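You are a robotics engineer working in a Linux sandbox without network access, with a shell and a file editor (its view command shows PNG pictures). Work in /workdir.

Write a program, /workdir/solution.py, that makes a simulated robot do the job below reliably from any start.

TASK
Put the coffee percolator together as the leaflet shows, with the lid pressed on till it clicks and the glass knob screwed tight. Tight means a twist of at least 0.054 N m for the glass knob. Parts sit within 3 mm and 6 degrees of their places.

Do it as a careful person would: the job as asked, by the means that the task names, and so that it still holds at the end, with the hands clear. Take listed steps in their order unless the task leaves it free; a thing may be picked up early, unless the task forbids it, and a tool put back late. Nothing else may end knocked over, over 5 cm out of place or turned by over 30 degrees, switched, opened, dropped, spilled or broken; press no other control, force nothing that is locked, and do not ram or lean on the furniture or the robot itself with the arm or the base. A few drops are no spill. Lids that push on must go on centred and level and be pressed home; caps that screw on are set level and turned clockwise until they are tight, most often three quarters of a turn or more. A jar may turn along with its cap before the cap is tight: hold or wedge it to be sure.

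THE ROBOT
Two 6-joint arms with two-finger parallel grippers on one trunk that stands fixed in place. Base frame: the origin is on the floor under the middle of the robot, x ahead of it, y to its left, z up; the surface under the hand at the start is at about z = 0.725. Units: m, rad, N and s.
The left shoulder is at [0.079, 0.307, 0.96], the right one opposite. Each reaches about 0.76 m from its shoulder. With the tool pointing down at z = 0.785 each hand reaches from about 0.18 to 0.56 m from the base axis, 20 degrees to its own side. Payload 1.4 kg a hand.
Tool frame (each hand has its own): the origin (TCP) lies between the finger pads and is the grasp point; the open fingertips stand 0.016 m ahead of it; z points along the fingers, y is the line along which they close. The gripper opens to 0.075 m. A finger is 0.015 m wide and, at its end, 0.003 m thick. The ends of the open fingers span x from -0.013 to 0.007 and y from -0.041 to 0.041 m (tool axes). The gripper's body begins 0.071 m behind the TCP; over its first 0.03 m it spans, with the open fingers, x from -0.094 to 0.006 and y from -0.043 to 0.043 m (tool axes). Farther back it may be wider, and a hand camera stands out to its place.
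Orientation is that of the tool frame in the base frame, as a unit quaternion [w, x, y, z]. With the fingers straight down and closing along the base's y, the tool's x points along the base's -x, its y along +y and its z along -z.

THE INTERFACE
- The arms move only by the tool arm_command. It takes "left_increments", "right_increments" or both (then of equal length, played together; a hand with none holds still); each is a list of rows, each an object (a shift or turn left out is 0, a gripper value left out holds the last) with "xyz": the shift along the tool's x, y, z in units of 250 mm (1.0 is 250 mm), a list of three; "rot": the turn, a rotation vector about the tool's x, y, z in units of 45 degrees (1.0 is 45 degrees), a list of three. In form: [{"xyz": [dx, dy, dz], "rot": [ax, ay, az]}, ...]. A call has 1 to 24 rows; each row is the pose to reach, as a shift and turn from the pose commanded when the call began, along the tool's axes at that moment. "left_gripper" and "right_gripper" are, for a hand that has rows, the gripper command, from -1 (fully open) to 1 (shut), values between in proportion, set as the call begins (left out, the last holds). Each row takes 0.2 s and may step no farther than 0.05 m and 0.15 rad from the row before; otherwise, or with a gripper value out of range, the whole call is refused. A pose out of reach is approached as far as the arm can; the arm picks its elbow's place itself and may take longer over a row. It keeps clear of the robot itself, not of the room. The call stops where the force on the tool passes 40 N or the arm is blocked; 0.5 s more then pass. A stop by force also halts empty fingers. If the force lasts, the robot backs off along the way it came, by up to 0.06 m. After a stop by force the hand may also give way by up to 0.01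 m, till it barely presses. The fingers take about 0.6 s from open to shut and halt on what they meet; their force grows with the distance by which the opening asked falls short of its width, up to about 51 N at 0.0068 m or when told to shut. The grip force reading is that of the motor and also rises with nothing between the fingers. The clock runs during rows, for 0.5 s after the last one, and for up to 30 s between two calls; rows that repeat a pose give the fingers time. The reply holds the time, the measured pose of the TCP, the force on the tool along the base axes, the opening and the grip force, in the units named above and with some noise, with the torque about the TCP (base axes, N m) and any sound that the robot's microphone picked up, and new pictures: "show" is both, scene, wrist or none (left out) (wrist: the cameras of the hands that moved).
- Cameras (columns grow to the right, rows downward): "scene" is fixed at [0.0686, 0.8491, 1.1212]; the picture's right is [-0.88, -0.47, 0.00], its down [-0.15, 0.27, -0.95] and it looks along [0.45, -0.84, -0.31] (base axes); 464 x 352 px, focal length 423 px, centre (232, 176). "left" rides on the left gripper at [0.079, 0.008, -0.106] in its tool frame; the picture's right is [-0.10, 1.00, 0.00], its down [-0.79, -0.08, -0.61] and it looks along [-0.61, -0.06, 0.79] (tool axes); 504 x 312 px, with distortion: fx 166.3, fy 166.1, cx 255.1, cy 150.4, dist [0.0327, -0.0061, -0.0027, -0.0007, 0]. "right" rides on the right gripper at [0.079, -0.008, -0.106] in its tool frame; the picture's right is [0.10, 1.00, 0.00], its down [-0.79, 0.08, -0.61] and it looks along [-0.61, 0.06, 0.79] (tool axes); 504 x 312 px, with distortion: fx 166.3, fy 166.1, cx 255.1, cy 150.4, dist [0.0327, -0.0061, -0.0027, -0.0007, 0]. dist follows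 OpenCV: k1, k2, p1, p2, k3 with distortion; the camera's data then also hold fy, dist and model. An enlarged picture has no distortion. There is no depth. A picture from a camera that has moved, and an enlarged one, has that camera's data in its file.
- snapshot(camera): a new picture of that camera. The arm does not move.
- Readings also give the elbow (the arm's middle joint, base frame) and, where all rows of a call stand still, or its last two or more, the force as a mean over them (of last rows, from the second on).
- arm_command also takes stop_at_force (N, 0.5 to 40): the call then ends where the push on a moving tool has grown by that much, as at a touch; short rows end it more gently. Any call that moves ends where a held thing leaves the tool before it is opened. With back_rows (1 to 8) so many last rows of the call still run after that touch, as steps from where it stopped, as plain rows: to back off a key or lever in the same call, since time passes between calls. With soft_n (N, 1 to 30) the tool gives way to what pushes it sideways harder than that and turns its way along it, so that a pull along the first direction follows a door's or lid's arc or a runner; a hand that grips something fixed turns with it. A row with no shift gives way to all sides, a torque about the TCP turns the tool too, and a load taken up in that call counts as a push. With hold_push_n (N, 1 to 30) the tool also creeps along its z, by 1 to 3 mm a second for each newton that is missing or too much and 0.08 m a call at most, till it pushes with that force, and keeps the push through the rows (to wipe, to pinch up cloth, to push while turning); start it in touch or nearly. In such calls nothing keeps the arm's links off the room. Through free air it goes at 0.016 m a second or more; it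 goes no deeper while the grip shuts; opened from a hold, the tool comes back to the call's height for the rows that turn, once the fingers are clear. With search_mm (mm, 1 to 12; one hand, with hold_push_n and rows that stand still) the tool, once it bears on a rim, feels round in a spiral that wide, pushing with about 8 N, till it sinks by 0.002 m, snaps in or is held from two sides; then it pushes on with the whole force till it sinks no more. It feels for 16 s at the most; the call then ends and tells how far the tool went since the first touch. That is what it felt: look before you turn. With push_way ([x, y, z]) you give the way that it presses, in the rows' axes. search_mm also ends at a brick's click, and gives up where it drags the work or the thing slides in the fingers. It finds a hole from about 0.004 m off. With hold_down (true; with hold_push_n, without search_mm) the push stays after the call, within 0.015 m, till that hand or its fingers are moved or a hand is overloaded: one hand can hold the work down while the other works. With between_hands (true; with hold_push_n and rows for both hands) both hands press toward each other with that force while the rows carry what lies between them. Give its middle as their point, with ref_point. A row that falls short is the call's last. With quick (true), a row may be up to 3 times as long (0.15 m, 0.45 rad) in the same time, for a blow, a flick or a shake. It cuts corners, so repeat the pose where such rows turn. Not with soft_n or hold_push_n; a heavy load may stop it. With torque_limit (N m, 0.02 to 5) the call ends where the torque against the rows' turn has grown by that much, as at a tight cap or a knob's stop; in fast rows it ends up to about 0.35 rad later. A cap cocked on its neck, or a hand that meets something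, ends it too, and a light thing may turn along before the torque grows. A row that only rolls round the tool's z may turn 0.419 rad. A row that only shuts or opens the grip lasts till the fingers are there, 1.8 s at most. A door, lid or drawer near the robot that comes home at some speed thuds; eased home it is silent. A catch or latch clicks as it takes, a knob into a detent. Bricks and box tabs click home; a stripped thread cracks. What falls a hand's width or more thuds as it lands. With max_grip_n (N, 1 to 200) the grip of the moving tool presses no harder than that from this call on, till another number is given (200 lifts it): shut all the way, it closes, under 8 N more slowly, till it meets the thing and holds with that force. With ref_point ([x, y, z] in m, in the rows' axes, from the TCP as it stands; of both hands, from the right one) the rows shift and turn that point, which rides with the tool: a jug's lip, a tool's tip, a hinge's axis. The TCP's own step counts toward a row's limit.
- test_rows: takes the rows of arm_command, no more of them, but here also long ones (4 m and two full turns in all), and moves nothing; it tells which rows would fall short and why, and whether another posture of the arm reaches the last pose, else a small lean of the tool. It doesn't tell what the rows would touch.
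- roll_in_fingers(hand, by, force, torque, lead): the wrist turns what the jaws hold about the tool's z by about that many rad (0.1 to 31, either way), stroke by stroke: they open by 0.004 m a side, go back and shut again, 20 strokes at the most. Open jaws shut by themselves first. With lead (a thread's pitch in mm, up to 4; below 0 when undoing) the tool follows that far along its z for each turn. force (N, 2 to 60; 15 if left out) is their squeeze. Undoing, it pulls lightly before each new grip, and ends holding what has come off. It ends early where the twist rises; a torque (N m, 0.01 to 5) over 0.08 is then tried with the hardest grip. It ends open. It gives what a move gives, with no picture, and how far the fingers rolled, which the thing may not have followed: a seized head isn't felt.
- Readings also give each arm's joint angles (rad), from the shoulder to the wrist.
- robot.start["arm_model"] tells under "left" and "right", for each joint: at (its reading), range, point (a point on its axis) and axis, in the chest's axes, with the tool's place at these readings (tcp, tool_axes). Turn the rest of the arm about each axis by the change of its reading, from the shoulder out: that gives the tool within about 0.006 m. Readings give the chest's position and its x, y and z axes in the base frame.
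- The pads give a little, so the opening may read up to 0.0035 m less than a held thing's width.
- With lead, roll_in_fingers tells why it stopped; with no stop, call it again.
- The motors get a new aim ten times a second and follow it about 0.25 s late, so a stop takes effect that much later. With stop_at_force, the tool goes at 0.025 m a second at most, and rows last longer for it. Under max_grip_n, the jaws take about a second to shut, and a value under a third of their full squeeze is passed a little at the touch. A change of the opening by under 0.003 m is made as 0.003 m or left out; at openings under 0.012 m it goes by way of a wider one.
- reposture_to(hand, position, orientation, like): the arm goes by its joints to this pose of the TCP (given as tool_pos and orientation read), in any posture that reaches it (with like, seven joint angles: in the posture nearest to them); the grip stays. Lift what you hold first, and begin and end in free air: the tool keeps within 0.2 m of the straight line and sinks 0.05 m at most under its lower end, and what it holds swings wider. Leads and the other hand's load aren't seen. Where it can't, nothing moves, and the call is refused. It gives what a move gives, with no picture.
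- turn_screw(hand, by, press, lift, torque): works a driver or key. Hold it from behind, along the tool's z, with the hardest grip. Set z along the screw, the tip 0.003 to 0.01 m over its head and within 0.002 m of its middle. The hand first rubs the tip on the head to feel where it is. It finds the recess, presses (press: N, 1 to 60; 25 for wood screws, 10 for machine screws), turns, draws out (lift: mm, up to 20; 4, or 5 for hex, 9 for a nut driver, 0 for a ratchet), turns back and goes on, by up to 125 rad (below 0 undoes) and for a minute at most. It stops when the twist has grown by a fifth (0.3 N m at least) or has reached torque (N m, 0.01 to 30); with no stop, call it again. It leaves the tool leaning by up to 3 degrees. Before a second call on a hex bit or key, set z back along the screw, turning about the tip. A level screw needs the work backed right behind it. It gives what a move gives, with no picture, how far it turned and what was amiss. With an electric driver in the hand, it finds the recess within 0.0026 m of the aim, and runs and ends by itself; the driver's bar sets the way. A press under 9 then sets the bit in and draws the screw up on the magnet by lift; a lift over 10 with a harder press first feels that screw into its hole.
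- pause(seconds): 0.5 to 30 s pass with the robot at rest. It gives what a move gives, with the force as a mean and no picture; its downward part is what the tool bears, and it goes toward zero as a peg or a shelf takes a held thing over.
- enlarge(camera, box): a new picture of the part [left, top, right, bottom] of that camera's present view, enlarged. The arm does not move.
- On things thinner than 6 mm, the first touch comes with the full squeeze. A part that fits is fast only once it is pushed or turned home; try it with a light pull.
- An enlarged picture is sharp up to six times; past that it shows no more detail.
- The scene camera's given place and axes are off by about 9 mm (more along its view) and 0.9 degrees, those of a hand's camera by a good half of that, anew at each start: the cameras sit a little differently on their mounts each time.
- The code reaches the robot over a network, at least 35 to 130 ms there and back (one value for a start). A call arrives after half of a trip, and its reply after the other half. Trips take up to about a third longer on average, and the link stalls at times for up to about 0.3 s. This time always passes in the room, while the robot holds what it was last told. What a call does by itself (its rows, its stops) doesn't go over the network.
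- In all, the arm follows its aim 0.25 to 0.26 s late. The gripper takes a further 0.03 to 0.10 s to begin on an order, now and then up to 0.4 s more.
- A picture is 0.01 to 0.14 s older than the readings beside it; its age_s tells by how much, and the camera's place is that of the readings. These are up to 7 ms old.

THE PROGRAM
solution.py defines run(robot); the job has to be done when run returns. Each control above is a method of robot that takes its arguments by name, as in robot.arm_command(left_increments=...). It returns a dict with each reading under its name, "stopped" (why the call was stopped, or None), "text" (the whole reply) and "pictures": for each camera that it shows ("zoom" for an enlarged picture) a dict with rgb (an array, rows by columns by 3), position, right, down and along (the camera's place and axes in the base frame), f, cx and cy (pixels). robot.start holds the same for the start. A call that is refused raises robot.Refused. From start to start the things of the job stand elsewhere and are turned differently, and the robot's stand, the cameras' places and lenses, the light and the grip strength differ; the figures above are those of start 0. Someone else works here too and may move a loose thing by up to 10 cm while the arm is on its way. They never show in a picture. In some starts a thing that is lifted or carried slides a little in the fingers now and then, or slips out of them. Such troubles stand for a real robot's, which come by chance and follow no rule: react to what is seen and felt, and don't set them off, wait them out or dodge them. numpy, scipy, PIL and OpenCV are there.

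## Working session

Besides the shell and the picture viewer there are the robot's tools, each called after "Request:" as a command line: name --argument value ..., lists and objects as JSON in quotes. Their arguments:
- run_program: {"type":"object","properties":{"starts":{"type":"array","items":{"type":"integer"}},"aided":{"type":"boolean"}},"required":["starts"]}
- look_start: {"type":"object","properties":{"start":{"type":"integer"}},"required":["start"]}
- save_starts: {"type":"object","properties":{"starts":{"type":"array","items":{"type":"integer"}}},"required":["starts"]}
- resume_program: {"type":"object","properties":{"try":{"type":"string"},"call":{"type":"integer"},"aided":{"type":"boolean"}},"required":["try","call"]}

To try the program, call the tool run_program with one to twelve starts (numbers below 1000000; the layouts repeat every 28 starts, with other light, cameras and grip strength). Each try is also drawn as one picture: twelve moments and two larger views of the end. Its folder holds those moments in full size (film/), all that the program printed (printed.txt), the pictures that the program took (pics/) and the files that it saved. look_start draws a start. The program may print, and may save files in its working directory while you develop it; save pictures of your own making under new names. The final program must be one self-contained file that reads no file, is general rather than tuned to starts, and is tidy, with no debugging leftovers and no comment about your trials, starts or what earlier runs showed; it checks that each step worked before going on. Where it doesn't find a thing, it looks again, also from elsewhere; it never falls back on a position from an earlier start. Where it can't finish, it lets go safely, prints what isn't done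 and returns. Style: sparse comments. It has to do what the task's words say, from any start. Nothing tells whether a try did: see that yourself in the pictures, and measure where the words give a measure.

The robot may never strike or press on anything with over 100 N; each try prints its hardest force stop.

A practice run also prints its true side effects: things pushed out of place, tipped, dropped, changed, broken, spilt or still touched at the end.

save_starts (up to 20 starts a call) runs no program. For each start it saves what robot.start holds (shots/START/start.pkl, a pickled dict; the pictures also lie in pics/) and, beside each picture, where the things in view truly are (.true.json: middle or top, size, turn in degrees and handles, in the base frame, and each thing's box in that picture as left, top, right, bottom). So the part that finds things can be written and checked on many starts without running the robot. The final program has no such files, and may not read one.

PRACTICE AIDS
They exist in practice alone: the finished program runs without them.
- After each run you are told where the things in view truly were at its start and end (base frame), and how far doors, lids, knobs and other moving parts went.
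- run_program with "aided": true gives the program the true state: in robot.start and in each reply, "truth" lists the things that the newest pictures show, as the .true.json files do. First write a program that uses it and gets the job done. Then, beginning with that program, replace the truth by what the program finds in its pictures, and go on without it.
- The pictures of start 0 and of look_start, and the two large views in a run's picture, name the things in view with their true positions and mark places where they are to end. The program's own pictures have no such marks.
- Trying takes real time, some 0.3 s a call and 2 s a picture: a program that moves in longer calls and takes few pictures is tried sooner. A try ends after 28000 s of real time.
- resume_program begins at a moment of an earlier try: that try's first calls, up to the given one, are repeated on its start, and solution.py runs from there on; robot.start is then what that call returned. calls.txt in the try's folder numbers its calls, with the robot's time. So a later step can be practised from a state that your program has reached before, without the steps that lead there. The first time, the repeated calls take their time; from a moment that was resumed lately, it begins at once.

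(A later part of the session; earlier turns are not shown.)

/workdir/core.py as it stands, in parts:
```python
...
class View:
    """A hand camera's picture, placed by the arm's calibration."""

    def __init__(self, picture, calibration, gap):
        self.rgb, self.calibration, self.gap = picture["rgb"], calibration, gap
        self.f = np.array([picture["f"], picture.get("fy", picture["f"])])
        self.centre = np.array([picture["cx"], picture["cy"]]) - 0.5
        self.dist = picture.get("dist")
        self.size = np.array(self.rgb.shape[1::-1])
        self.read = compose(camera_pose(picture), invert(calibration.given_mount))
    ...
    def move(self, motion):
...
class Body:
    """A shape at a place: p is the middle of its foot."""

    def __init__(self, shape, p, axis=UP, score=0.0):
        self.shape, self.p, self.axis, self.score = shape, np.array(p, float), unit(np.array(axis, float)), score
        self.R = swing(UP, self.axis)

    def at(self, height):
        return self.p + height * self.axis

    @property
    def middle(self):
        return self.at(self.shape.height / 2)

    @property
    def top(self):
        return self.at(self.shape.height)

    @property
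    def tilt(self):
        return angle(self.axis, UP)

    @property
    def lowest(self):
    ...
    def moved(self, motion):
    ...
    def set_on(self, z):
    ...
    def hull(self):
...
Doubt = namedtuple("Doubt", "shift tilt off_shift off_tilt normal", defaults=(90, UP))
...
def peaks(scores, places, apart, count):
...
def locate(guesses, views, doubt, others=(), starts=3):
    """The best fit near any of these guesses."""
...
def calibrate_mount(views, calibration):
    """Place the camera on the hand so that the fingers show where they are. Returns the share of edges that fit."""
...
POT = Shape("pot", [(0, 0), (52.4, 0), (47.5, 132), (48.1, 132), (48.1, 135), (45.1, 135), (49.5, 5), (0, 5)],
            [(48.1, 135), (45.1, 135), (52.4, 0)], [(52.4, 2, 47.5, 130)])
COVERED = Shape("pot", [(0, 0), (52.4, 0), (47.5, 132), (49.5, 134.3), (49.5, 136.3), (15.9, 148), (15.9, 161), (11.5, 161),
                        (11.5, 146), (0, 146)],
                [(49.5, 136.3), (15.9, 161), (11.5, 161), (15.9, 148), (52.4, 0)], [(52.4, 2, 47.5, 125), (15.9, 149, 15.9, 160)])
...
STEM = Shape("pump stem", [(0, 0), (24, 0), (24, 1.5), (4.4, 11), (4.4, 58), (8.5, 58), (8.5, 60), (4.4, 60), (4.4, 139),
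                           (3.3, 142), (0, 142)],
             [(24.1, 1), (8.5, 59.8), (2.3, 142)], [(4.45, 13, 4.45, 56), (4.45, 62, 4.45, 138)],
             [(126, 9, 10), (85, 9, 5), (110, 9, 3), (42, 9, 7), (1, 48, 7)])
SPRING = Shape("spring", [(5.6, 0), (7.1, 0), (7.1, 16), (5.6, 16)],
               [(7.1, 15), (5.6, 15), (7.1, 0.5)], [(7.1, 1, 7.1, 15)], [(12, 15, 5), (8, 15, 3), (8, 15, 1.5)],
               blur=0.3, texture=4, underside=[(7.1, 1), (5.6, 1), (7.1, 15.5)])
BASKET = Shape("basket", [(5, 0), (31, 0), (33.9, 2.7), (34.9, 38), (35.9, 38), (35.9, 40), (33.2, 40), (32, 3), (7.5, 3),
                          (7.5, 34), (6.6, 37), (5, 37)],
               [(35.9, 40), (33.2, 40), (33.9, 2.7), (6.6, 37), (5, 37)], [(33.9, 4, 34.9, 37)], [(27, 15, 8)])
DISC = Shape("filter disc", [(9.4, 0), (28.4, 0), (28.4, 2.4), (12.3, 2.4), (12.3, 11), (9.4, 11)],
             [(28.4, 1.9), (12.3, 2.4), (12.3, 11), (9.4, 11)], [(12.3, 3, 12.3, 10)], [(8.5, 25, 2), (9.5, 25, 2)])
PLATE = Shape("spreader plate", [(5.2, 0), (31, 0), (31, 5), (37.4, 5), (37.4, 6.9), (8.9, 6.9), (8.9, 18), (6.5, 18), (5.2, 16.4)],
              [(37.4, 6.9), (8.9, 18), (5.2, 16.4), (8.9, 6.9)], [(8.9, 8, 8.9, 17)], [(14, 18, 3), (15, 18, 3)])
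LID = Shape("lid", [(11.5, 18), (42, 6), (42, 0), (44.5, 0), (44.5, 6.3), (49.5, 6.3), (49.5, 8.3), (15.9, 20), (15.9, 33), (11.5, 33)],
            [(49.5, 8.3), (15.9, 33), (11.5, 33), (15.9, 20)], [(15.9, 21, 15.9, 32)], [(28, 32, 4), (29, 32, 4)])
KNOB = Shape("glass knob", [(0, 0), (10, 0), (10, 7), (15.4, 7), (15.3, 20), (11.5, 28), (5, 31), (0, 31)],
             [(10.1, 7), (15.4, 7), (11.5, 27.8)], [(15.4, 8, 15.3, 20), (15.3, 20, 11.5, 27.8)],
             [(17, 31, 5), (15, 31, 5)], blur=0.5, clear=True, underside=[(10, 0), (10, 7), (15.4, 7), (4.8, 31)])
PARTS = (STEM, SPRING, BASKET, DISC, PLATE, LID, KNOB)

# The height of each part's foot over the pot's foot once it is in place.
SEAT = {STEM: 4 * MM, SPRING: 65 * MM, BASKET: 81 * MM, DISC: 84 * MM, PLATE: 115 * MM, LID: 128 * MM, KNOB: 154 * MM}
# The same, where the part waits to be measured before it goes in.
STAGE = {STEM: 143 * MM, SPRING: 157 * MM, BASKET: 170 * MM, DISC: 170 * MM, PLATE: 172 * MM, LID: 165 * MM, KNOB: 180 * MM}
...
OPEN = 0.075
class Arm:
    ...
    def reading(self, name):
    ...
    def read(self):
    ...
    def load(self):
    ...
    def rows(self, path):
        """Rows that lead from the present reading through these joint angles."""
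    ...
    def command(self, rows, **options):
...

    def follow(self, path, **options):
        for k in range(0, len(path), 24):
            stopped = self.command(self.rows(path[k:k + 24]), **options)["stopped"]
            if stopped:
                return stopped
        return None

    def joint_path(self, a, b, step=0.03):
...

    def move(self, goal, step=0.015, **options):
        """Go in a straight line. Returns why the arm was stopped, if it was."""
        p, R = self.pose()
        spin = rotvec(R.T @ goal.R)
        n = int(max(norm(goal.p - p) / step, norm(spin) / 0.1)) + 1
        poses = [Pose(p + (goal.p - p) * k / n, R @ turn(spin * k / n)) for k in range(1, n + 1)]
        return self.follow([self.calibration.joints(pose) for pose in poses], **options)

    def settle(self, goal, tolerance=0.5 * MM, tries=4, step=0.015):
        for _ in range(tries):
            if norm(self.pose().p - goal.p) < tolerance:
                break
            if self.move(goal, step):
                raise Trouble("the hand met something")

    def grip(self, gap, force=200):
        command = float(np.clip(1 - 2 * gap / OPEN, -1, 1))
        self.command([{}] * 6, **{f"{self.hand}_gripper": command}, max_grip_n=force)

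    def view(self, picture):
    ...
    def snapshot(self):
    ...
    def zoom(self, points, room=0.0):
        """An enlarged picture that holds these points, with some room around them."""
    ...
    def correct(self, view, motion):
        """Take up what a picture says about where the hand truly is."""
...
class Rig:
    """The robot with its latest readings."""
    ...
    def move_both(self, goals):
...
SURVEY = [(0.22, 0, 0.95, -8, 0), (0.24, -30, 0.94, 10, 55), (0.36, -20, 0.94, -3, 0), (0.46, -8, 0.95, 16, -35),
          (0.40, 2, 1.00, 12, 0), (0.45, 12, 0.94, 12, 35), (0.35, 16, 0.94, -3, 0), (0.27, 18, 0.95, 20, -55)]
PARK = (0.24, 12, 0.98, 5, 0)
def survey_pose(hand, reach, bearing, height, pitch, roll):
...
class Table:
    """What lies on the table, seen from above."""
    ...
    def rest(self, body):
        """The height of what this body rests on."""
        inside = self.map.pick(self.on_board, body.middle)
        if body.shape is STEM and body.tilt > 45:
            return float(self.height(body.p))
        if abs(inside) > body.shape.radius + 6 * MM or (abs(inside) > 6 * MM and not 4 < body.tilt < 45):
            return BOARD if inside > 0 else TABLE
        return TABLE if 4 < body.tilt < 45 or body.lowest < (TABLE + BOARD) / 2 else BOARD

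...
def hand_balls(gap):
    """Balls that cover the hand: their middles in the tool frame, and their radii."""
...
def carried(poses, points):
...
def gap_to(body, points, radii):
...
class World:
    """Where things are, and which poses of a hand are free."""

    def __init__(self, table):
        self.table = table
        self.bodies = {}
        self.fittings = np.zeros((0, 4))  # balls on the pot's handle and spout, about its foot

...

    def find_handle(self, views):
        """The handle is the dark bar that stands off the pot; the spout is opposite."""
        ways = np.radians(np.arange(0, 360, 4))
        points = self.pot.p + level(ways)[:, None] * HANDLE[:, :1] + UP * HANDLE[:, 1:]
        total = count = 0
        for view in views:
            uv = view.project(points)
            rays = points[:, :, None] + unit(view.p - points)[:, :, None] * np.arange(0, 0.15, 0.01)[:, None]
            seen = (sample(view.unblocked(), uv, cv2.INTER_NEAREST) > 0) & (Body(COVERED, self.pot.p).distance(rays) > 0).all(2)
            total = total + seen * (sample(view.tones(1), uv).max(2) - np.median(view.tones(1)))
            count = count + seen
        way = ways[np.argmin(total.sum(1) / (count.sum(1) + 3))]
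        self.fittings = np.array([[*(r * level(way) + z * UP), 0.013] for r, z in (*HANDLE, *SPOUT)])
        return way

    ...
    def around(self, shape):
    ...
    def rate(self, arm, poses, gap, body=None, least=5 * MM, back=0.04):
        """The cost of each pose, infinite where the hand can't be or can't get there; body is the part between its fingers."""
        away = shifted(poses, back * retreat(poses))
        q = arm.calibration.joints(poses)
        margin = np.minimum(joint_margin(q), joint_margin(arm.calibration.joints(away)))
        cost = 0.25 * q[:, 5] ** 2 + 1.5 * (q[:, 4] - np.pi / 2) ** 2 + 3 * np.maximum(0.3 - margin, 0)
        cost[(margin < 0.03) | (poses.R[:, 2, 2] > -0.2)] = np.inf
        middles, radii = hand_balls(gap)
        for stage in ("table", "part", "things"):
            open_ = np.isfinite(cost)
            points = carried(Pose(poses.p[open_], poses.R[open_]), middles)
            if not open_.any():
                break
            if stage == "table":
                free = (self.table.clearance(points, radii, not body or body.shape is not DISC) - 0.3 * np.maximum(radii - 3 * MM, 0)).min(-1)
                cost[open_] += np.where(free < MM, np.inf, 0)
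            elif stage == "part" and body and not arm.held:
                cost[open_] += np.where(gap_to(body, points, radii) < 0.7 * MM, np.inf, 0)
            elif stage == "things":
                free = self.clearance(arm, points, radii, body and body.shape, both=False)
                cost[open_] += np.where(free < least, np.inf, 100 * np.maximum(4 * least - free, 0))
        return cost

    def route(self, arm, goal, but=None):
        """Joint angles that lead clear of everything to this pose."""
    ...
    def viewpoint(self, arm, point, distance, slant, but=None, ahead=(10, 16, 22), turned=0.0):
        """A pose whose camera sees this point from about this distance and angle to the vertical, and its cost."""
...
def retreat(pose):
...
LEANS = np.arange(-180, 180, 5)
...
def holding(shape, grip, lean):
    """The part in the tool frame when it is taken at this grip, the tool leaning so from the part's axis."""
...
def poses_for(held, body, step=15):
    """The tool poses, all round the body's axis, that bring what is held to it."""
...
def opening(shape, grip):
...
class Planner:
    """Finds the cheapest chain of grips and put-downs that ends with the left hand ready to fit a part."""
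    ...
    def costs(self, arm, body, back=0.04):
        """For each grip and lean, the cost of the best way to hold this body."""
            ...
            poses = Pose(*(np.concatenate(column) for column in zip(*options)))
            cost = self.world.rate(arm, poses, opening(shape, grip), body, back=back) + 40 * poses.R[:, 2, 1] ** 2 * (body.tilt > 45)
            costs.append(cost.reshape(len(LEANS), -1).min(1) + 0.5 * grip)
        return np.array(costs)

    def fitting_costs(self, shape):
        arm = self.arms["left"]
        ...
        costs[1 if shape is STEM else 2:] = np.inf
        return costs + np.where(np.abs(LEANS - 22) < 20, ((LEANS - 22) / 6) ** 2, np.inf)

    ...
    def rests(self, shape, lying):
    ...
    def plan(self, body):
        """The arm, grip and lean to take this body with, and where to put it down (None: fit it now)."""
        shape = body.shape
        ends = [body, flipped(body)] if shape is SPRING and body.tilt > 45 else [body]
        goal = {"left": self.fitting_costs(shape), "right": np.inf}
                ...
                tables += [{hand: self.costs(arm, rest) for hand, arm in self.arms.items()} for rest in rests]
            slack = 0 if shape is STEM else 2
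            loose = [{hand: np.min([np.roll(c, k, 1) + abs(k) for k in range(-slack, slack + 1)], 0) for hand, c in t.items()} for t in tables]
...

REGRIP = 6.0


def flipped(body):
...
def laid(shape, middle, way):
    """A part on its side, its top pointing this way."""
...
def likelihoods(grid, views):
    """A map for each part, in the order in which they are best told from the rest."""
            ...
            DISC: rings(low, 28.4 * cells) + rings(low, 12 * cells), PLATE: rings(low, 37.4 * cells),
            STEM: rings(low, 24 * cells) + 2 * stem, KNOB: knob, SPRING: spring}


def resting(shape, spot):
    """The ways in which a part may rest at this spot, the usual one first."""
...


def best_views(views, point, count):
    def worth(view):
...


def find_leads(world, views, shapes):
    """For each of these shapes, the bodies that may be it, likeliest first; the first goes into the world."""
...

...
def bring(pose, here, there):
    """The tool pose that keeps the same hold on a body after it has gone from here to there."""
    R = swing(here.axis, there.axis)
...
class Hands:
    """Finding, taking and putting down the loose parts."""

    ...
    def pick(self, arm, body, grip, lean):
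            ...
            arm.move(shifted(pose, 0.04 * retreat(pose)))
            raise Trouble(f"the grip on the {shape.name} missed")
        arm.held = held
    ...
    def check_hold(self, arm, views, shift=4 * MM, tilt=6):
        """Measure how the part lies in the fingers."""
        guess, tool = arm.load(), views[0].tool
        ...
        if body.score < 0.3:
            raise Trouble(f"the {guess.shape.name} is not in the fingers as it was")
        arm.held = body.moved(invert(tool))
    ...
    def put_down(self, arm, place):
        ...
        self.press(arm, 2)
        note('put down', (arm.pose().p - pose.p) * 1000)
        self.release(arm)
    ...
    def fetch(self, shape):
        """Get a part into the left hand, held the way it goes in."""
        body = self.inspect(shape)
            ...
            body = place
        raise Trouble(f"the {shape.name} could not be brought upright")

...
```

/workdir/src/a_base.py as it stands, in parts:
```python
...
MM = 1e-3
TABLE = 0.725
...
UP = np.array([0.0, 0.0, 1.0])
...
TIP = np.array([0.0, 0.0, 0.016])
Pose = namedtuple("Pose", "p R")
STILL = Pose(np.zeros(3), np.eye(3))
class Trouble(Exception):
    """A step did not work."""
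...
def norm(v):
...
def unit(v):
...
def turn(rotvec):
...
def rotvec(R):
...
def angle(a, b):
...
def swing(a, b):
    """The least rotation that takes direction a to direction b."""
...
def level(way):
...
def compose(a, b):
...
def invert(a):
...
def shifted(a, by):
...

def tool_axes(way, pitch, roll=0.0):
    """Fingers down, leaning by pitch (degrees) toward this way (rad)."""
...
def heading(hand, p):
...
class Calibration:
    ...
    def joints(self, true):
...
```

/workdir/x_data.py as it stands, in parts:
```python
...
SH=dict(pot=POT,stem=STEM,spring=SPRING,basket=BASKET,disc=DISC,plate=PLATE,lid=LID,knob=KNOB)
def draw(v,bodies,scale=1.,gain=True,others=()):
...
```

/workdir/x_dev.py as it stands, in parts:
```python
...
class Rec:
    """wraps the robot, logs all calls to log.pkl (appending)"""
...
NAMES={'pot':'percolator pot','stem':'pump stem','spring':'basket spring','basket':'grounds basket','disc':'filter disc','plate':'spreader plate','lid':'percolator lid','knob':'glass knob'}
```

```bash
cd /workdir; cat > src/g_hands.py <<'E'


# ---------------------------------------------------------------- handling

def bring(pose, here, there):
    """The tool pose that keeps the same hold on a body after it has gone from here to there."""
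    R = swing(here.axis, there.axis)
    return Pose(there.p + R @ (pose.p - here.p), R @ pose.R)


def note(*words):
    pass


class Hands:
    """Finding, taking and putting down the loose parts."""

    def __init__(self, robot):
        self.rig = Rig(robot)
        self.left, self.right = self.arms = tuple(self.rig.arms.values())
        self.world = World()
        self.planner = Planner(self.world, self.rig.arms)
        self.leads, self.rounds = {}, 0

    def photograph(self):
        """A round of pictures of the table, each round from slightly other places."""
        views, swerve = [], 7 * np.sin(2.2 * self.rounds)
        self.rounds += 1
        for reach, bearing, *rest in SURVEY:
            self.rig.move_both({arm: survey_pose(arm.hand, reach, bearing + swerve, *rest) for arm in self.arms})
            views += [arm.snapshot() for arm in self.arms]
        return views

    def calibrate(self):
        fingers = {arm: [] for arm in self.arms}
        for k, (place, gap) in enumerate(((6, 0.03), (0, 0.06), (2, 0.04), (7, 0.05))):
            self.rig.move_both({arm: survey_pose(arm.hand, *SURVEY[place]) for arm in self.arms})
            for arm in self.arms:
                arm.grip(gap)
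                tips = np.array([[0, side * arm.gap() / 2, z] for side in (-1, 1) for z in (0.016, -0.005)])
                fingers[arm].append(arm.zoom(carried(arm.pose(), tips), 0.02))
                arm.grip(OPEN)
            if k and min([calibrate_mount(fingers[arm], arm.calibration) for arm in self.arms]) > 0.5:
                break
        views = []
        for _ in range(3):
            views += self.photograph()
            misfit = calibrate(views, [arm.calibration for arm in self.arms])
            note('calibration', k, misfit)
            if misfit < 2.5 * MM:
                break
        self.take_stock(views[-2 * len(SURVEY):])

    def take_stock(self, views):
        self.world.table = Table(views)
        self.leads = find_leads(self.world, views)
        self.world.find_handle(views)
        note('stock', views)

    def look_around(self):
        for arm in self.arms:
            self.park(arm)
            arm.grip(OPEN)
        self.take_stock(self.photograph())

    def travel(self, arm, goal, but=None):
        path = self.world.route(arm, goal, but)
        arm.follow(path + path[-1:])

    def park(self, arm):
        goal = survey_pose(arm.hand, *PARK)
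        if norm(arm.pose().p - goal.p) > 0.03:
            self.travel(arm, goal)
        arm.calibration.local = STILL

    def best_pose(self, arm, held, bodies, gap, back=0.04):
        options = [poses_for(held, body, 5 if body.lying else 15) for body in bodies]
        costs = [self.world.rate(arm, poses, gap, body, back=back) + angle(body.axis, bodies[0].axis) / 5
                 for poses, body in zip(options, bodies)]
        k, j = np.unravel_index(np.argmin(costs), np.shape(costs))
        if not np.isfinite(costs[k][j]):
            raise Trouble(f"there is no free pose for the {held.shape.name}")
        return Pose(options[k].p[j], options[k].R[j])

    def ground(self, arm, view, body):
        """A loose part rests on the table, which tells how high the hand truly is."""
        rest = body.set_on(self.world.table.rest(body))
        arm.correct(view, Pose(rest.p - body.p, np.eye(3)))
        self.world.bodies[body.shape] = rest
        return rest

    def examine(self, lead):
        """Look closely at a place where a part may be. Returns the best fit there."""
        shape, totals, body = lead.shape, 0, lead
        self.world.bodies[shape] = lead
        looks = ((15, 0.0), (40, 0.8)) if shape in (SPRING, KNOB) else ((38, 0.0),)
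        for k, (slant, turned) in enumerate(looks):
            points = {arm: self.world.viewpoint(arm, body.middle, 0.17 + shape.height / 2, slant, shape, turned=turned)
                      for arm in (self.arms if k == 0 else [arm])}
            arm = min(points, key=lambda arm: points[arm][1] - 1.5 * (arm is self.left))
            if not np.isfinite(points[arm][1]):
                return Body(shape, lead.p, lead.axis)
            self.park(arm.other)
            self.travel(arm, points[arm][0])
            arm.grip(OPEN)
            families = resting(body, self.world.table)
            view = arm.zoom(body.hull(), 0.028)
            fits = [locate(family, [view], Doubt(0.017, 7, 4 * MM, 2), self.world.around(shape)) for family in families]
            totals = totals + np.array([fit.score for fit in fits])
            body = fits[totals.argmax()]
            note('examine', arm.hand, view, body, lead, [round(fit.score, 2) for fit in fits])
        body.score = totals.max() / len(looks)
        return self.ground(arm, view, body) if body.score > SEEN else body

    def inspect(self, shape, count):
        """Find a part at one of its likeliest places."""
        fits = []
        for lead in self.leads[shape][:count]:
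            fits.append(self.examine(lead))
            if fits[-1].score > 0.62:
                break
        body = self.world.bodies[shape] = max(fits, key=lambda fit: fit.score)
        if body.score < SEEN:
            raise Trouble(f"the {shape.name} is not where it was seen")
        return body

    def pick(self, arm, body, grip, lean):
        shape = body.shape
        in_pot = self.world.in_pot(body.middle)
        held, gap = holding(shape, grip, lean), opening(shape, grip)
        pose = self.best_pose(arm, held, [body], gap)
        away = UP if in_pot else retreat(pose)
        self.park(arm.other)
        self.travel(arm, shifted(pose, 0.045 * away))
        arm.grip(gap)
        for back, shift in ((0.045, 0.018), (0.015, 3 * MM)):
            arm.settle(shifted(pose, back * away), 1.5 * MM)
            view = arm.zoom(body.hull(), 1.3 * shift)
            seen = locate([body], [view], Doubt(shift, 7 if body.lying else 3, 3 * MM, 2), self.world.around(shape))
            note('sight', arm.hand, view, seen, body)
            if seen.score < SEEN - 0.05:
                raise Trouble(f"the {shape.name} is not where it was seen")
            seen = seen if in_pot else self.ground(arm, view, seen)
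            pose, body = bring(pose, body, seen), seen
        arm.settle(pose, step=4 * MM)
        arm.grip(0)
        note('gripped', arm.gap(), (arm.pose().p - pose.p) * 1000)
        if abs(arm.gap() - shape.grips[grip, 1] + MM) > 3 * MM:
            raise Trouble(f"the grip on the {shape.name} missed")
        arm.held = held
        self.world.bodies.pop(shape, None)
        lift = max((self.world.pot.p - body.p)[2] + STAGE[shape], 0.01) if in_pot else 0.04
        arm.move(shifted(pose, lift * away), 8 * MM)
        self.check_hold(arm)

    def check_hold(self, arm, views=None, shift=4 * MM, tilt=6):
        """Measure how the part lies in the fingers."""
        guess = arm.load()
        if arm.gap() < 4 * MM:
            raise Trouble(f"the {guess.shape.name} slipped out of the fingers")
        views = views or [arm.zoom(guess.hull(), 8 * MM)]
        tool, others = views[0].tool, self.world.around(guess.shape)
        body = locate([guess], views, Doubt(shift, tilt, MM, 2, tool.R[:, 1]), others)
        if body.score < 0.5:
            swung = [guess.moved(about(tool.p + tool.R @ TIP * 0.7, tool.R[:, 1] * np.radians(a))) for a in range(-40, 41, 10)]
            other = locate(swung, views, Doubt(6 * MM, 6, MM, 2, tool.R[:, 1]), others)
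            body = other if other.score > body.score + 0.08 else body
        note('held', arm.hand, views, body, guess)
        if body.score < 0.3:
            raise Trouble(f"the {guess.shape.name} is not in the fingers as it was")
        arm.held = body.moved(invert(tool))

    def release(self, arm):
        body, pose = arm.load(), arm.pose()
        arm.held = None
        self.world.bodies[body.shape] = body
        self.withdraw(arm, pose)

    def withdraw(self, arm, pose):
        """Open the fingers a little and lift the hand clear."""
        arm.grip(min(arm.gap() + 0.009, OPEN))
        self.lift(arm, pose)

    def lift(self, arm, pose):
        if self.world.in_pot(pose.p):
            arm.move(shifted(pose, max(self.world.pot.p[2] + 0.2 - pose.p[2], 0.03) * UP), 8 * MM)
        elif pose.p[2] < TABLE + 0.17:
            arm.move(shifted(pose, 0.04 * retreat(pose)), 8 * MM)

    def put_down(self, arm, place):
        shape = place.shape
        leaning = [Body(shape, place.p, place.axis + np.tan(np.radians(tilt)) * place.R @ level(way)).set_on(place.lowest)
                   for tilt in range(5, SLACK.get(shape, 0) + 6, 5) for way in np.arange(12) * np.pi / 6]
        pose = self.best_pose(arm, arm.held, [place] + leaning, arm.gap() + 0.009)
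        goal = arm.held.moved(pose)
        self.park(arm.other)
        self.travel(arm, shifted(pose, 0.04 * retreat(pose)))
        self.check_hold(arm)
        pose = bring(pose, arm.held.moved(pose), goal)
        arm.settle(shifted(pose, 0.011 * UP), 2 * MM, 2, 8 * MM)
        arm.press(2, 8)
        note('put down', (arm.pose().p - pose.p) * 1000)
        self.release(arm)
        self.world.bodies[shape] = place

    def fetch(self, shape, count):
        """Get a part into the left hand, held the way it goes in."""
        body = self.inspect(shape, count)
        for _ in range(6):
            body, arm, grip, lean, place = self.planner.plan(body)
            note('plan', arm.hand, grip, lean, place and (place.p.round(3), place.axis.round(2)))
            self.pick(arm, body, grip, lean)
            if not place:
                return
            self.put_down(arm, place)
            self.leads[shape] = [place]
            body = self.inspect(shape, 1)
        raise Trouble(f"the {shape.name} could not be brought upright")

    def empty_hands(self):
        """Set down what is still held, and lift the hands clear."""
        for arm in self.arms:
            if arm.held and arm.gap() > 4 * MM:
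                self.lift(arm, arm.pose())
                self.put_down(arm, self.planner.way_out(arm))
            else:
                arm.held = None
                self.withdraw(arm, arm.pose())
E
cat > src/h_job.py <<'E'


# ---------------------------------------------------------------- assembly

class Job(Hands):
    def register(self, arm, also=(), shift=0.015):
        """A picture of the pot's mouth, which also tells exactly where this hand is beside the pot."""
        pot = self.world.pot
        rim = pot.at(POT.height) + 0.05 * level(np.arange(12) * np.pi / 6)
        view = arm.zoom(np.vstack([rim, rim - 0.02 * UP, pot.top, *also]), shift + 3 * MM)
        covers = self.world.around(POT) + ([self.left.load()] if self.left.held else [])
        seen = locate([pot], [view], Doubt(shift, 1 + 100 * shift, 0.4 * shift), covers)
        note('pot', arm.hand, view, seen, pot)
        if seen.score < 0.38:
            raise Trouble("the pot is not where it was seen")
        if arm is self.left:
            self.world.move_pot((seen.top - pot.top) * [1, 1, 0])
        R = swing(seen.axis, UP)
        arm.correct(view, Pose(self.world.pot.top - R @ seen.top, R))
        return view

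    def both_views(self, also=(), shift=5 * MM):
        """One picture from the working hand and one from the side."""
        views = [self.register(self.left, also, shift)]
        goal, _ = self.world.viewpoint(self.right, self.world.pot.at(0.15), 0.31, 64, POT, ahead=(14, 20), turned=0.15)
        if norm(self.right.pose().p - goal.p) > 0.05:
            self.travel(self.right, goal)
            self.right.grip(OPEN)
            shift = 0.02
        return views + [self.register(self.right, also, shift)]

    def find_stem(self, views, shift):
        guess = self.world.bodies[STEM]
        covers = self.world.around(STEM) + ([self.left.load()] if self.left.held else [])
        stem = locate([guess], views, Doubt(shift, 0.7 * shift / MM, MM), covers)
        note('stem', '', views, stem, guess)
        if stem.score > 0.35:
            self.world.bodies[STEM] = stem

    def measure(self, shift=5 * MM):
        views = self.both_views([self.left.load().hull()], shift)
        self.check_hold(self.left, views, 3 * MM, 4)
        if self.left.held.shape in THREADED:
            self.find_stem(views, 0.8 * MM)

    def height(self):
        return (self.left.load().p - self.world.pot.p)[2]

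    def stage(self, shape):
        """Hold the part over the pot and measure it from two sides."""
        arm = self.left
        pose = self.best_pose(arm, arm.held, [self.world.seat(shape, STAGE[shape] - SEAT[shape])], arm.gap(), back=0)
        self.travel(arm, pose)
        self.measure(0.018)

    def aim(self, height, tolerance=0.6 * MM):
        """Bring the held part upright over the stem's tip or the pot's middle, its foot at this height."""
        arm, shape = self.left, self.left.held.shape

        def target():
            centre = self.world.bodies[STEM].top if shape in THREADED else self.world.pot.p
            return np.r_[centre[:2], self.world.pot.p[2] + height]

        for k in range(7):
            foot = target() + (arm.load().p - target()) * (0.3 if k > 1 else 0)
            arm.settle(bring(arm.pose(), arm.load(), Body(shape, foot)), 0, 1 if k else 2, 0.01)
            if shape is STEM:
                self.register(arm, shift=4 * MM)
            else:
                self.measure(4 * MM)
            miss = arm.load().p - target()
            note('aim', miss * 1000, arm.load().tilt)
            if norm(miss[:2]) < tolerance + 0.1 * MM * k and abs(miss[2]) < 2 * MM and arm.load().tilt < 1.5 + 0.2 * k:
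                return
        if norm(miss[:2]) > 2.5 * MM:
            raise Trouble(f"the {shape.name} could not be centred")

    def lower(self, height, step=3 * MM):
        arm = self.left
        goal = shifted(arm.pose(), (height - self.height()) * UP)
        arm.move(goal, step)
        note('lower', height, (arm.pose().p - goal.p) * 1000, arm.reading('ft_force'))

    def enter(self, over, inside, limit):
        """Aim at one height and go down to another, until the part is seen to have got below the limit."""
        for _ in range(3):
            self.aim(over)
            self.lower(inside)
            self.measure()
            note('entered', self.height() * 1000, self.left.load().tilt)
            if self.height() < limit and self.left.load().tilt < 4:
                return
            self.lower(over + 3 * MM)
        raise Trouble(f"the {self.left.held.shape.name} does not go in")

    def depth(self):
        """The lowest that the held part's foot can go while the opened fingers stay clear."""
        arm, shape = self.left, self.left.held.shape
        heights = SEAT[shape] + np.arange(0, 0.07, MM)
        middles, radii = hand_balls(arm.gap() + 0.009)
        points = carried(arm.pose(), middles) + (heights - self.height())[:, None, None] * UP
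        free = np.min([gap_to(self.world.bodies[s], points, radii) for s in (POT, BASKET) if s in self.world.bodies
                       and (s is POT or s in self.world.fitted)], 0)
        return heights[np.argmax(free > 2 * MM)]

    def stand_stem(self):
        self.aim(0.09, 2 * MM)
        self.aim(0.018)
        self.lower(SEAT[STEM] + 2 * MM)
        self.left.press(2)

    def thread(self):
        """Pass the held part over the stem's tip and down to its seat."""
        seat, tip = SEAT[self.left.held.shape], SEAT[STEM] + STEM.height
        self.enter(tip + 4 * MM, tip - 9 * MM, tip - 5 * MM)
        depth = self.depth()
        note('depth', depth * 1000)
        self.lower(max(depth, seat + 3 * MM), 6 * MM)
        if depth < seat + 2 * MM:
            self.left.press(2)

    def press_lid(self):
        arm = self.left
        self.enter(0.141, 0.133, 0.1362)
        arm.press(2)
        # The soft arm gives way outward under a push; leaning the push inward keeps the pot where it is.
        way = unit(-UP - 0.42 * level(heading("left", self.world.pot.p)))
        for force in (16, 21, 27):
            clicked = bool(arm.press(force, 14, way).get("heard"))
            note('click', force, clicked)
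            if clicked:
                break
        arm.press(2, 20, way)
        return clicked

    def look_in_pot(self, shape):
        """The best fit of a part at or over its seat."""
        self.travel(self.left, self.world.viewpoint(self.left, self.world.pot.at(0.12), 0.21, 25, POT)[0])
        self.world.bodies.pop(shape, None)
        views = self.both_views([self.world.seat(shape).hull()], 0.012)
        guesses = [self.world.seat(shape, over) for over in np.arange(0, STAGE[shape] - SEAT[shape], 8 * MM)[:1 if shape is STEM else 9]]
        body = locate(guesses, views, Doubt(3 * MM if shape is STEM else 1.5 * MM, 3, 3 * MM), self.world.around(shape))
        note('seated', '', views, body, guesses[0])
        self.world.bodies[shape] = body
        if shape in THREADED:
            self.find_stem(views, 1.5 * MM)
        return body

    def is_seated(self, body):
        off = body.middle - self.world.seat(body.shape).middle
        return norm(off[:2]) < 3 * MM and abs(off[2]) < (3 if body.shape is LID else 5) * MM and body.tilt < 6

    def install(self, shape, attempt):
        world = self.world
        stray = self.look_in_pot(shape) if self.over_pot else None
        self.over_pot = False
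        if stray and stray.score > 0.5:
            if self.is_seated(stray):
                return
            self.pick(self.left, stray, 0, 20)
        else:
            self.fetch(shape, 1 + attempt)
        self.stage(shape)
        self.over_pot = True
        if shape is KNOB:
            self.enter(0.167, 0.159, 0.1618)
            return
        clicked = self.press_lid() if shape is LID else self.stand_stem() if shape is STEM else self.thread()
        note('foot', (self.left.load().p - world.pot.p) * 1000)
        self.release(self.left)
        body = self.look_in_pot(shape)
        if not clicked and (body.score > 0.5 or shape in (STEM, LID)) and not self.is_seated(body):
            raise Trouble(f"the {shape.name} is not in its place")

    def stroke_poses(self, held):
        """The tool poses of the handiest clockwise stroke on the knob."""
        knob = self.world.seat(KNOB, 2 * MM)
        poses = poses_for(held, knob, 6)
        cost = self.world.rate(self.left, poses, 0.045, knob, back=0)
        start = np.argmin(np.sum([np.roll(cost, k) for k in range(11)], 0))
        return [Pose(poses.p[start - k], poses.R[start - k]) for k in range(11)]

    def twist(self, degrees):
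        """Turn the gripped knob clockwise, bearing down on it to hold the pot. Returns the turn, and whether it got tight."""
        arm = self.left
        arm.move(shifted(arm.pose(), 5 * MM * unit(-UP - 0.42 * level(heading("left", self.world.pot.p)))))
        start = arm.pose()
        path = [arm.calibration.joints(compose(about(self.world.pot.p, -np.radians(a) * UP), start))
                for a in np.linspace(0, degrees, int(degrees / 6) + 2)[1:]]
        stopped = arm.command(arm.rows(path + path[-1:]), torque_limit=TORQUE)["stopped"]
        turned = -np.degrees(rotvec(arm.pose().R @ start.R.T)[2])
        note('twist', turned, stopped, arm.gap(), arm.reading('ft_force'), arm.reading('moment'))
        if stopped and "torque" not in stopped:
            raise Trouble("the hand was stopped on the knob")
        return turned, bool(stopped)

    def screw_knob(self):
        arm, stops = self.left, 0
        poses = self.stroke_poses(holding(KNOB, 0, 20))
        if arm.held:
            arm.press(3)
            self.turned = self.twist(30)[0]
            arm.held = None
        else:
            self.travel(arm, shifted(poses[0], 0.04 * UP))
        for k in range(24):
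            arm.grip(0.046)
            arm.move(poses[0])
            self.register(arm, shift=4 * MM)
            poses = self.stroke_poses(holding(KNOB, 0, 20))
            arm.settle(poses[0], 0.7 * MM, 3)
            arm.grip(0, 30)
            if abs(arm.gap() - 0.03) > 3 * MM:
                raise Trouble("the grip on the knob missed")
            turned, tight = self.twist(60)
            self.turned += turned
            stops = stops + 1 if tight and (not stops or turned < 15) else int(tight)
            if stops == 2:
                self.withdraw(arm, arm.pose())
                return
        raise Trouble("the knob does not get tight")
E
rm src/g_job.py
python3 - <<'E'
def sub(p,*pairs):
    p='/workdir/src/'+p; s=open(p).read()
    for a,b in pairs:
        assert a in s,(p,a); s=s.replace(a,b)
    open(p,'w').write(s)
sub('a_base.py',("def tool_axes(",'''def about(point, spin):
    """The motion that turns things about this point."""
    return Pose(point - turn(spin) @ point, turn(spin))


def tool_axes('''))
sub('c1_fit.py',('''    @property
    def lowest''','''    @property
    def lying(self):
        return 45 < self.tilt < 135

    @property
    def lowest'''))
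sub('c2_parts.py',("PARTS = (STEM, SPRING, BASKET, DISC, PLATE, LID, KNOB)\n","PARTS = (STEM, SPRING, BASKET, DISC, PLATE, LID, KNOB)\nTHREADED = (SPRING, BASKET, DISC, PLATE)\nSEEN = 0.42  # the least score of a fit that counts as the part\nTORQUE = 0.1  # N m, well over the 0.054 that counts as tight\n"),
("underside=[(10, 0), (10, 7)","underside=[(10.6, 0), (10.6, 7)"))
open('/workdir/src/c2_parts.py','a').write("# How many degrees off a part may be when it is put down.\nSLACK = {SPRING: 15, KNOB: 10}\n")
sub('d_arm.py',('''    def follow(self, path, **options):
        for k in range(0, len(path), 24):
            stopped = self.command(self.rows(path[k:k + 24]), **options)["stopped"]
            if stopped:
                return stopped
        return None
''','''    def follow(self, path):
        for k in range(0, len(path), 24):
            stopped = self.command(self.rows(path[k:k + 24]))["stopped"]
            if stopped:
                raise Trouble(stopped)
'''),('''    def move(self, goal, step=0.015, **options):
        """Go in a straight line. Returns why the arm was stopped, if it was."""
''','''    def move(self, goal, step=0.015):
        """Go in a straight line."""
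'''),("        return self.follow([self.calibration.joints(pose) for pose in poses], **options)","        self.follow([self.calibration.joints(pose) for pose in poses])"),
('''            if self.move(goal, step):
                raise Trouble("the hand met something")
''','''            self.move(goal, step)

    def press(self, force, rows=5, way=-UP):
        reply = self.command([{}] * rows, hold_push_n=force, push_way=(way @ self.pose().R).tolist())
        note('press', force, reply['stopped'], self.pose().p, self.reading('ft_force'), reply.get('heard'))
        return reply
'''))
sub('e_world.py',('''    def __init__(self, table):
        self.table = table
        self.bodies = {}
''','''    def __init__(self):
        self.table = None
        self.bodies = {}
        self.fitted = []
'''),('''    def find_handle(''','''    def move_pot(self, by):
        for shape in {POT, *self.fitted} & set(self.bodies):
            self.bodies[shape] = self.bodies[shape].shifted(by)

    def in_pot(self, point):
        return norm((point - self.pot.p)[:2]) < POT.radius

    def find_handle('''),
("        cost[(margin < 0.03)","        cost += 40 * poses.R[:, 2, 1] ** 2 * bool(body and body.lying)\n        cost[(margin < 0.03)"),
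(" + 40 * poses.R[:, 2, 1] ** 2 * (body.tilt > 45)\n","\n"),
("body.shape is STEM and body.tilt > 45","body.shape is STEM and body.lying"),
("shape is SPRING and body.tilt > 45","shape is SPRING and body.lying"),
("slack = 0 if shape is STEM else 2","slack = SLACK.get(shape, 0) // 5"),
("np.where(np.abs(LEANS - 22) < 20, ((LEANS - 22) / 6) ** 2, np.inf)","np.where(np.abs(LEANS - 22) < 20, ((LEANS - 20) / 5) ** 2, np.inf)"),
('''

REGRIP = 6.0''','''
    def way_out(self, arm):
        """A place where this hand can put down what it holds, upright if that can be."""
        shape = arm.held.shape
        for lying in (False, True):
            for place in self.rests(shape, lying):
                if np.isfinite(self.world.rate(arm, poses_for(arm.held, place), arm.gap() + 0.009, place)).any():
                    return place
        raise Trouble(f"there is no place for the {shape.name}")


REGRIP = 6.0'''))
s=open('/workdir/src/f_find.py').read()
a=s.index('def resting('); b=s.index('def best_views')
s=s[:a]+'''def resting(lead, table):
    """The ways in which a part may rest near this lead, in families of like poses."""
    shape, centre = lead.shape, lead.p if lead.shape is STEM else lead.middle
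    spot = np.r_[centre[:2], table.height(centre)]
    upright = Body(shape, spot)
    if shape is STEM:
        lying = [laid(shape, spot, way) for way in np.radians(np.arange(0, 360, 6))]
        lying = [body.shifted((spot - body.p) * [1, 1, 0]) for body in lying]
        return [[body for body in (upright, *lying) if not lead.score or angle(body.axis, lead.axis) < 25] or [lead]]
    if shape is SPRING:
        return [[upright], [laid(shape, spot, way) for way in np.radians(np.arange(0, 180, 15))]]
    if shape is KNOB:
        return [[upright], [flipped(upright)], [laid(shape, spot, way) for way in np.radians(np.arange(0, 360, 20))]]
    return [[upright] + [Body(shape, spot + 2 * MM * UP, UP + 0.2 * level(way)) for way in np.arange(6) * np.pi / 3]]


'''+s[b:s.index('def find_leads')]+'''def find_leads(world, views):
    """For each loose part, the bodies that may be it, likeliest first; the first goes into the world."""
    table, leads = world.table, {}
    points = table.map.points(TABLE).reshape(-1, 3)
    points[:, 2] = table.height(points)
    allowed = (table.top & (table.among_boards > -0.16) & (table.off_beakers > 0.02)).ravel()
    layers = {shape: np.where(allowed, layer.ravel(), -1) for shape, layer in likelihoods(table.map, views).items()
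              if shape not in world.fitted}
    world.bodies = {shape: body for shape, body in world.bodies.items() if shape is POT or shape in world.fitted}
    shape = COVERED if LID in world.fitted else POT
    pots = [Body(shape, np.r_[points[k, :2], TABLE]) for k in peaks(layers.pop(POT), points, 0.025, 2)]
    pot = max((locate([body], best_views(views, body.top, 4), Doubt(8 * MM, 0.1, 0.1 * MM)) for body in pots), key=lambda body: body.score)
    if POT in world.bodies:
        world.move_pot((pot.p - world.pot.p) * [1, 1, 0])
    else:
        world.bodies[POT] = Body(POT, np.r_[pot.p[:2], TABLE])
    for shape, scores in layers.items():
        for body in world.around(shape):
            for point in np.linspace(body.p, body.top, 6):
                scores[norm((points - point)[:, :2]) < body.shape.radius + 8 * MM] = -1
        bodies = [Body(shape, points[k]) for k in peaks(scores, points, 0.025, 4)]
        if shape is STEM:
            bodies = [locate(resting(body, table)[0], best_views(views, body.p, 2), Doubt(0.012, 3, 2 * MM), world.around(shape), 2)
                      for body in bodies]
            bodies.sort(key=lambda body: -body.score)
        leads[shape], world.bodies[shape] = bodies, bodies[0]
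    return leads
'''
s=s.replace("KNOB: knob, SPRING: spring}","KNOB: knob - 0.4 * spring, SPRING: spring}")
open('/workdir/src/f_find.py','w').write(s)
E
cat > src/i_run.py <<'E'

    def persist(self, step, *arguments):
        """Try a step until it works, taking stock after each failure."""
        for attempt in range(6):
            try:
                if attempt:
                    self.empty_hands()
                    self.look_around()
                return step(*arguments, attempt)
            except Trouble as trouble:
                note('TROUBLE', trouble)
                last = trouble
        raise last

    def assemble(self):
        world = self.world
        self.calibrate()
        for shape in PARTS:
            note('=====', shape.name)
            self.over_pot = False
            self.persist(self.install, shape)
            if shape is KNOB:
                self.persist(lambda attempt: self.screw_knob())
            world.fitted.append(shape)
            if shape is LID:
                world.bodies = {s: body for s, body in world.bodies.items() if s not in world.fitted}
                world.bodies[POT] = Body(COVERED, world.pot.p)
            elif shape is not STEM:
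                world.bodies[shape] = world.seat(shape)
            note('fitted', shape)
        for arm in self.arms:
            self.park(arm)


def run(robot):
    job = Job(robot)
    job.assemble()
E
cat > x_run.py <<'E'
from x_data import *
import core,os,traceback
import builtins
def print(*a,**k):
    with open('notes.txt','a') as f: builtins.print(*a,file=f)
core.print=print
N=[0]; T0=time.time(); ROBOT=[None]; JOB=[None]
SHORT={v:k for k,v in SH.items()}; SHORT[COVERED]='pot'
def note(*w):
    r=ROBOT[0]; head=f'[{r.n} {time.time()-T0:.0f}s]'; J=JOB[0]; os.makedirs('ov',exist_ok=True)
    if len(w)>=5 and isinstance(w[3],Body):
        tag,hand,vs,b,g=w[:5]; vs=vs if isinstance(vs,list) else [vs]; N[0]+=1
        way=turn(UP*heading('left',b.p))
        print(head,f'#{N[0]}',tag,hand,SHORT[b.shape],'sc %.2f'%b.score,'d',((b.middle-g.middle)@way*1000).round(1),'da %.1f'%angle(b.axis,g.axis),'tilt %.1f'%b.tilt,*w[5:])
        for k,v in enumerate(vs): cv2.imwrite(f'ov/{N[0]:03d}{"ab"[k]}_{tag}.jpg',draw(v,[b]))
    elif w[0]=='stock':
        T=J.world.table; im=np.clip((np.exp(T.tones)-20),0,255); im=(255*(im/255)**.7*(.4+.6*T.top[...,None])).astype(np.uint8)
        uv=lambda p:tuple(((p[:2]-T.map.low)/T.map.step).astype(int)[::-1].tolist())
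        for s,b in J.world.bodies.items():
            cv2.circle(im,uv(b.p),int(s.radius/.002)+2,(255,0,0),1); cv2.line(im,uv(b.p),uv(b.top),(255,0,0))
        for f in J.world.fittings[:6]: cv2.circle(im,uv(J.world.pot.p+f[:3]),3,(0,0,255),1)
        N[0]+=1; cv2.imwrite(f'ov/{N[0]:03d}_stock.jpg',im[::-1,::-1,::-1])
        print(head,f'#{N[0]} stock',*[f'{SHORT[s]} {b.middle[:2].round(3)}'+(' t%.0f'%b.tilt if b.tilt>20 else '') for s,b in J.world.bodies.items()])
    elif w[0]=='fitted':
        if r.truth: tell(SHORT[w[1]])
    elif w[0]=='=====':
        print(head,*w); checkpoint(J,w[1].split()[-1])
    else: print(head,*[np.round(x,4) if isinstance(x,(float,np.ndarray)) else x for x in w])
core.note=note
def tell(n):
    r=ROBOT[0]; T=r.truth
    if NAMES[n] not in T: return
    a=T[NAMES[n]]; p=T[NAMES['pot']]
    print('   TRUTH',n,((np.array(a['centre'])-p['centre'])[:2]*1000-[3.6]*level(np.radians(p['yaw']))[:2]*-1).round(0),(np.array(a['foot_top_z'])-.725)*1000,'tilt',a['tilt'],'yaw',a['yaw'],'pot',p['centre'],p['yaw'],p['tilt'])
def begin(robot,limit=1500):
    ROBOT[0]=robot=Rec(robot,limit); JOB[0]=Job(robot); return robot,JOB[0]
import copyreg
def _shape(n): return getattr(core,n)
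copyreg.pickle(Shape,lambda s:(_shape,(next(k for k,v in vars(core).items() if v is s),)))
def checkpoint(J,name,extra=None):
    r=J.rig.robot; J.rig.robot=None
    pickle.dump((J,extra),open(f'ck_{name}.pkl','wb')); J.rig.robot=r
def restore(robot,path,limit=1500):
    ROBOT[0]=robot=Rec(robot,limit); J,extra=pickle.load(open(path,'rb')); J.rig.robot=robot; JOB[0]=J; return robot,J,extra
E
cat > x_full.py <<'E'
from x_run import *
def run(robot):
    robot,J=begin(robot,3000)
    try: J.assemble(); builtins.print('done')
    except Exception as e: print(traceback.format_exc()); builtins.print('FAILED',repr(e)[:150])
E
./use.sh x_full; python3 -c "import x_full"; python3 -m pyflakes core.py 2>/dev/null | head
```

```text
(no output)
```

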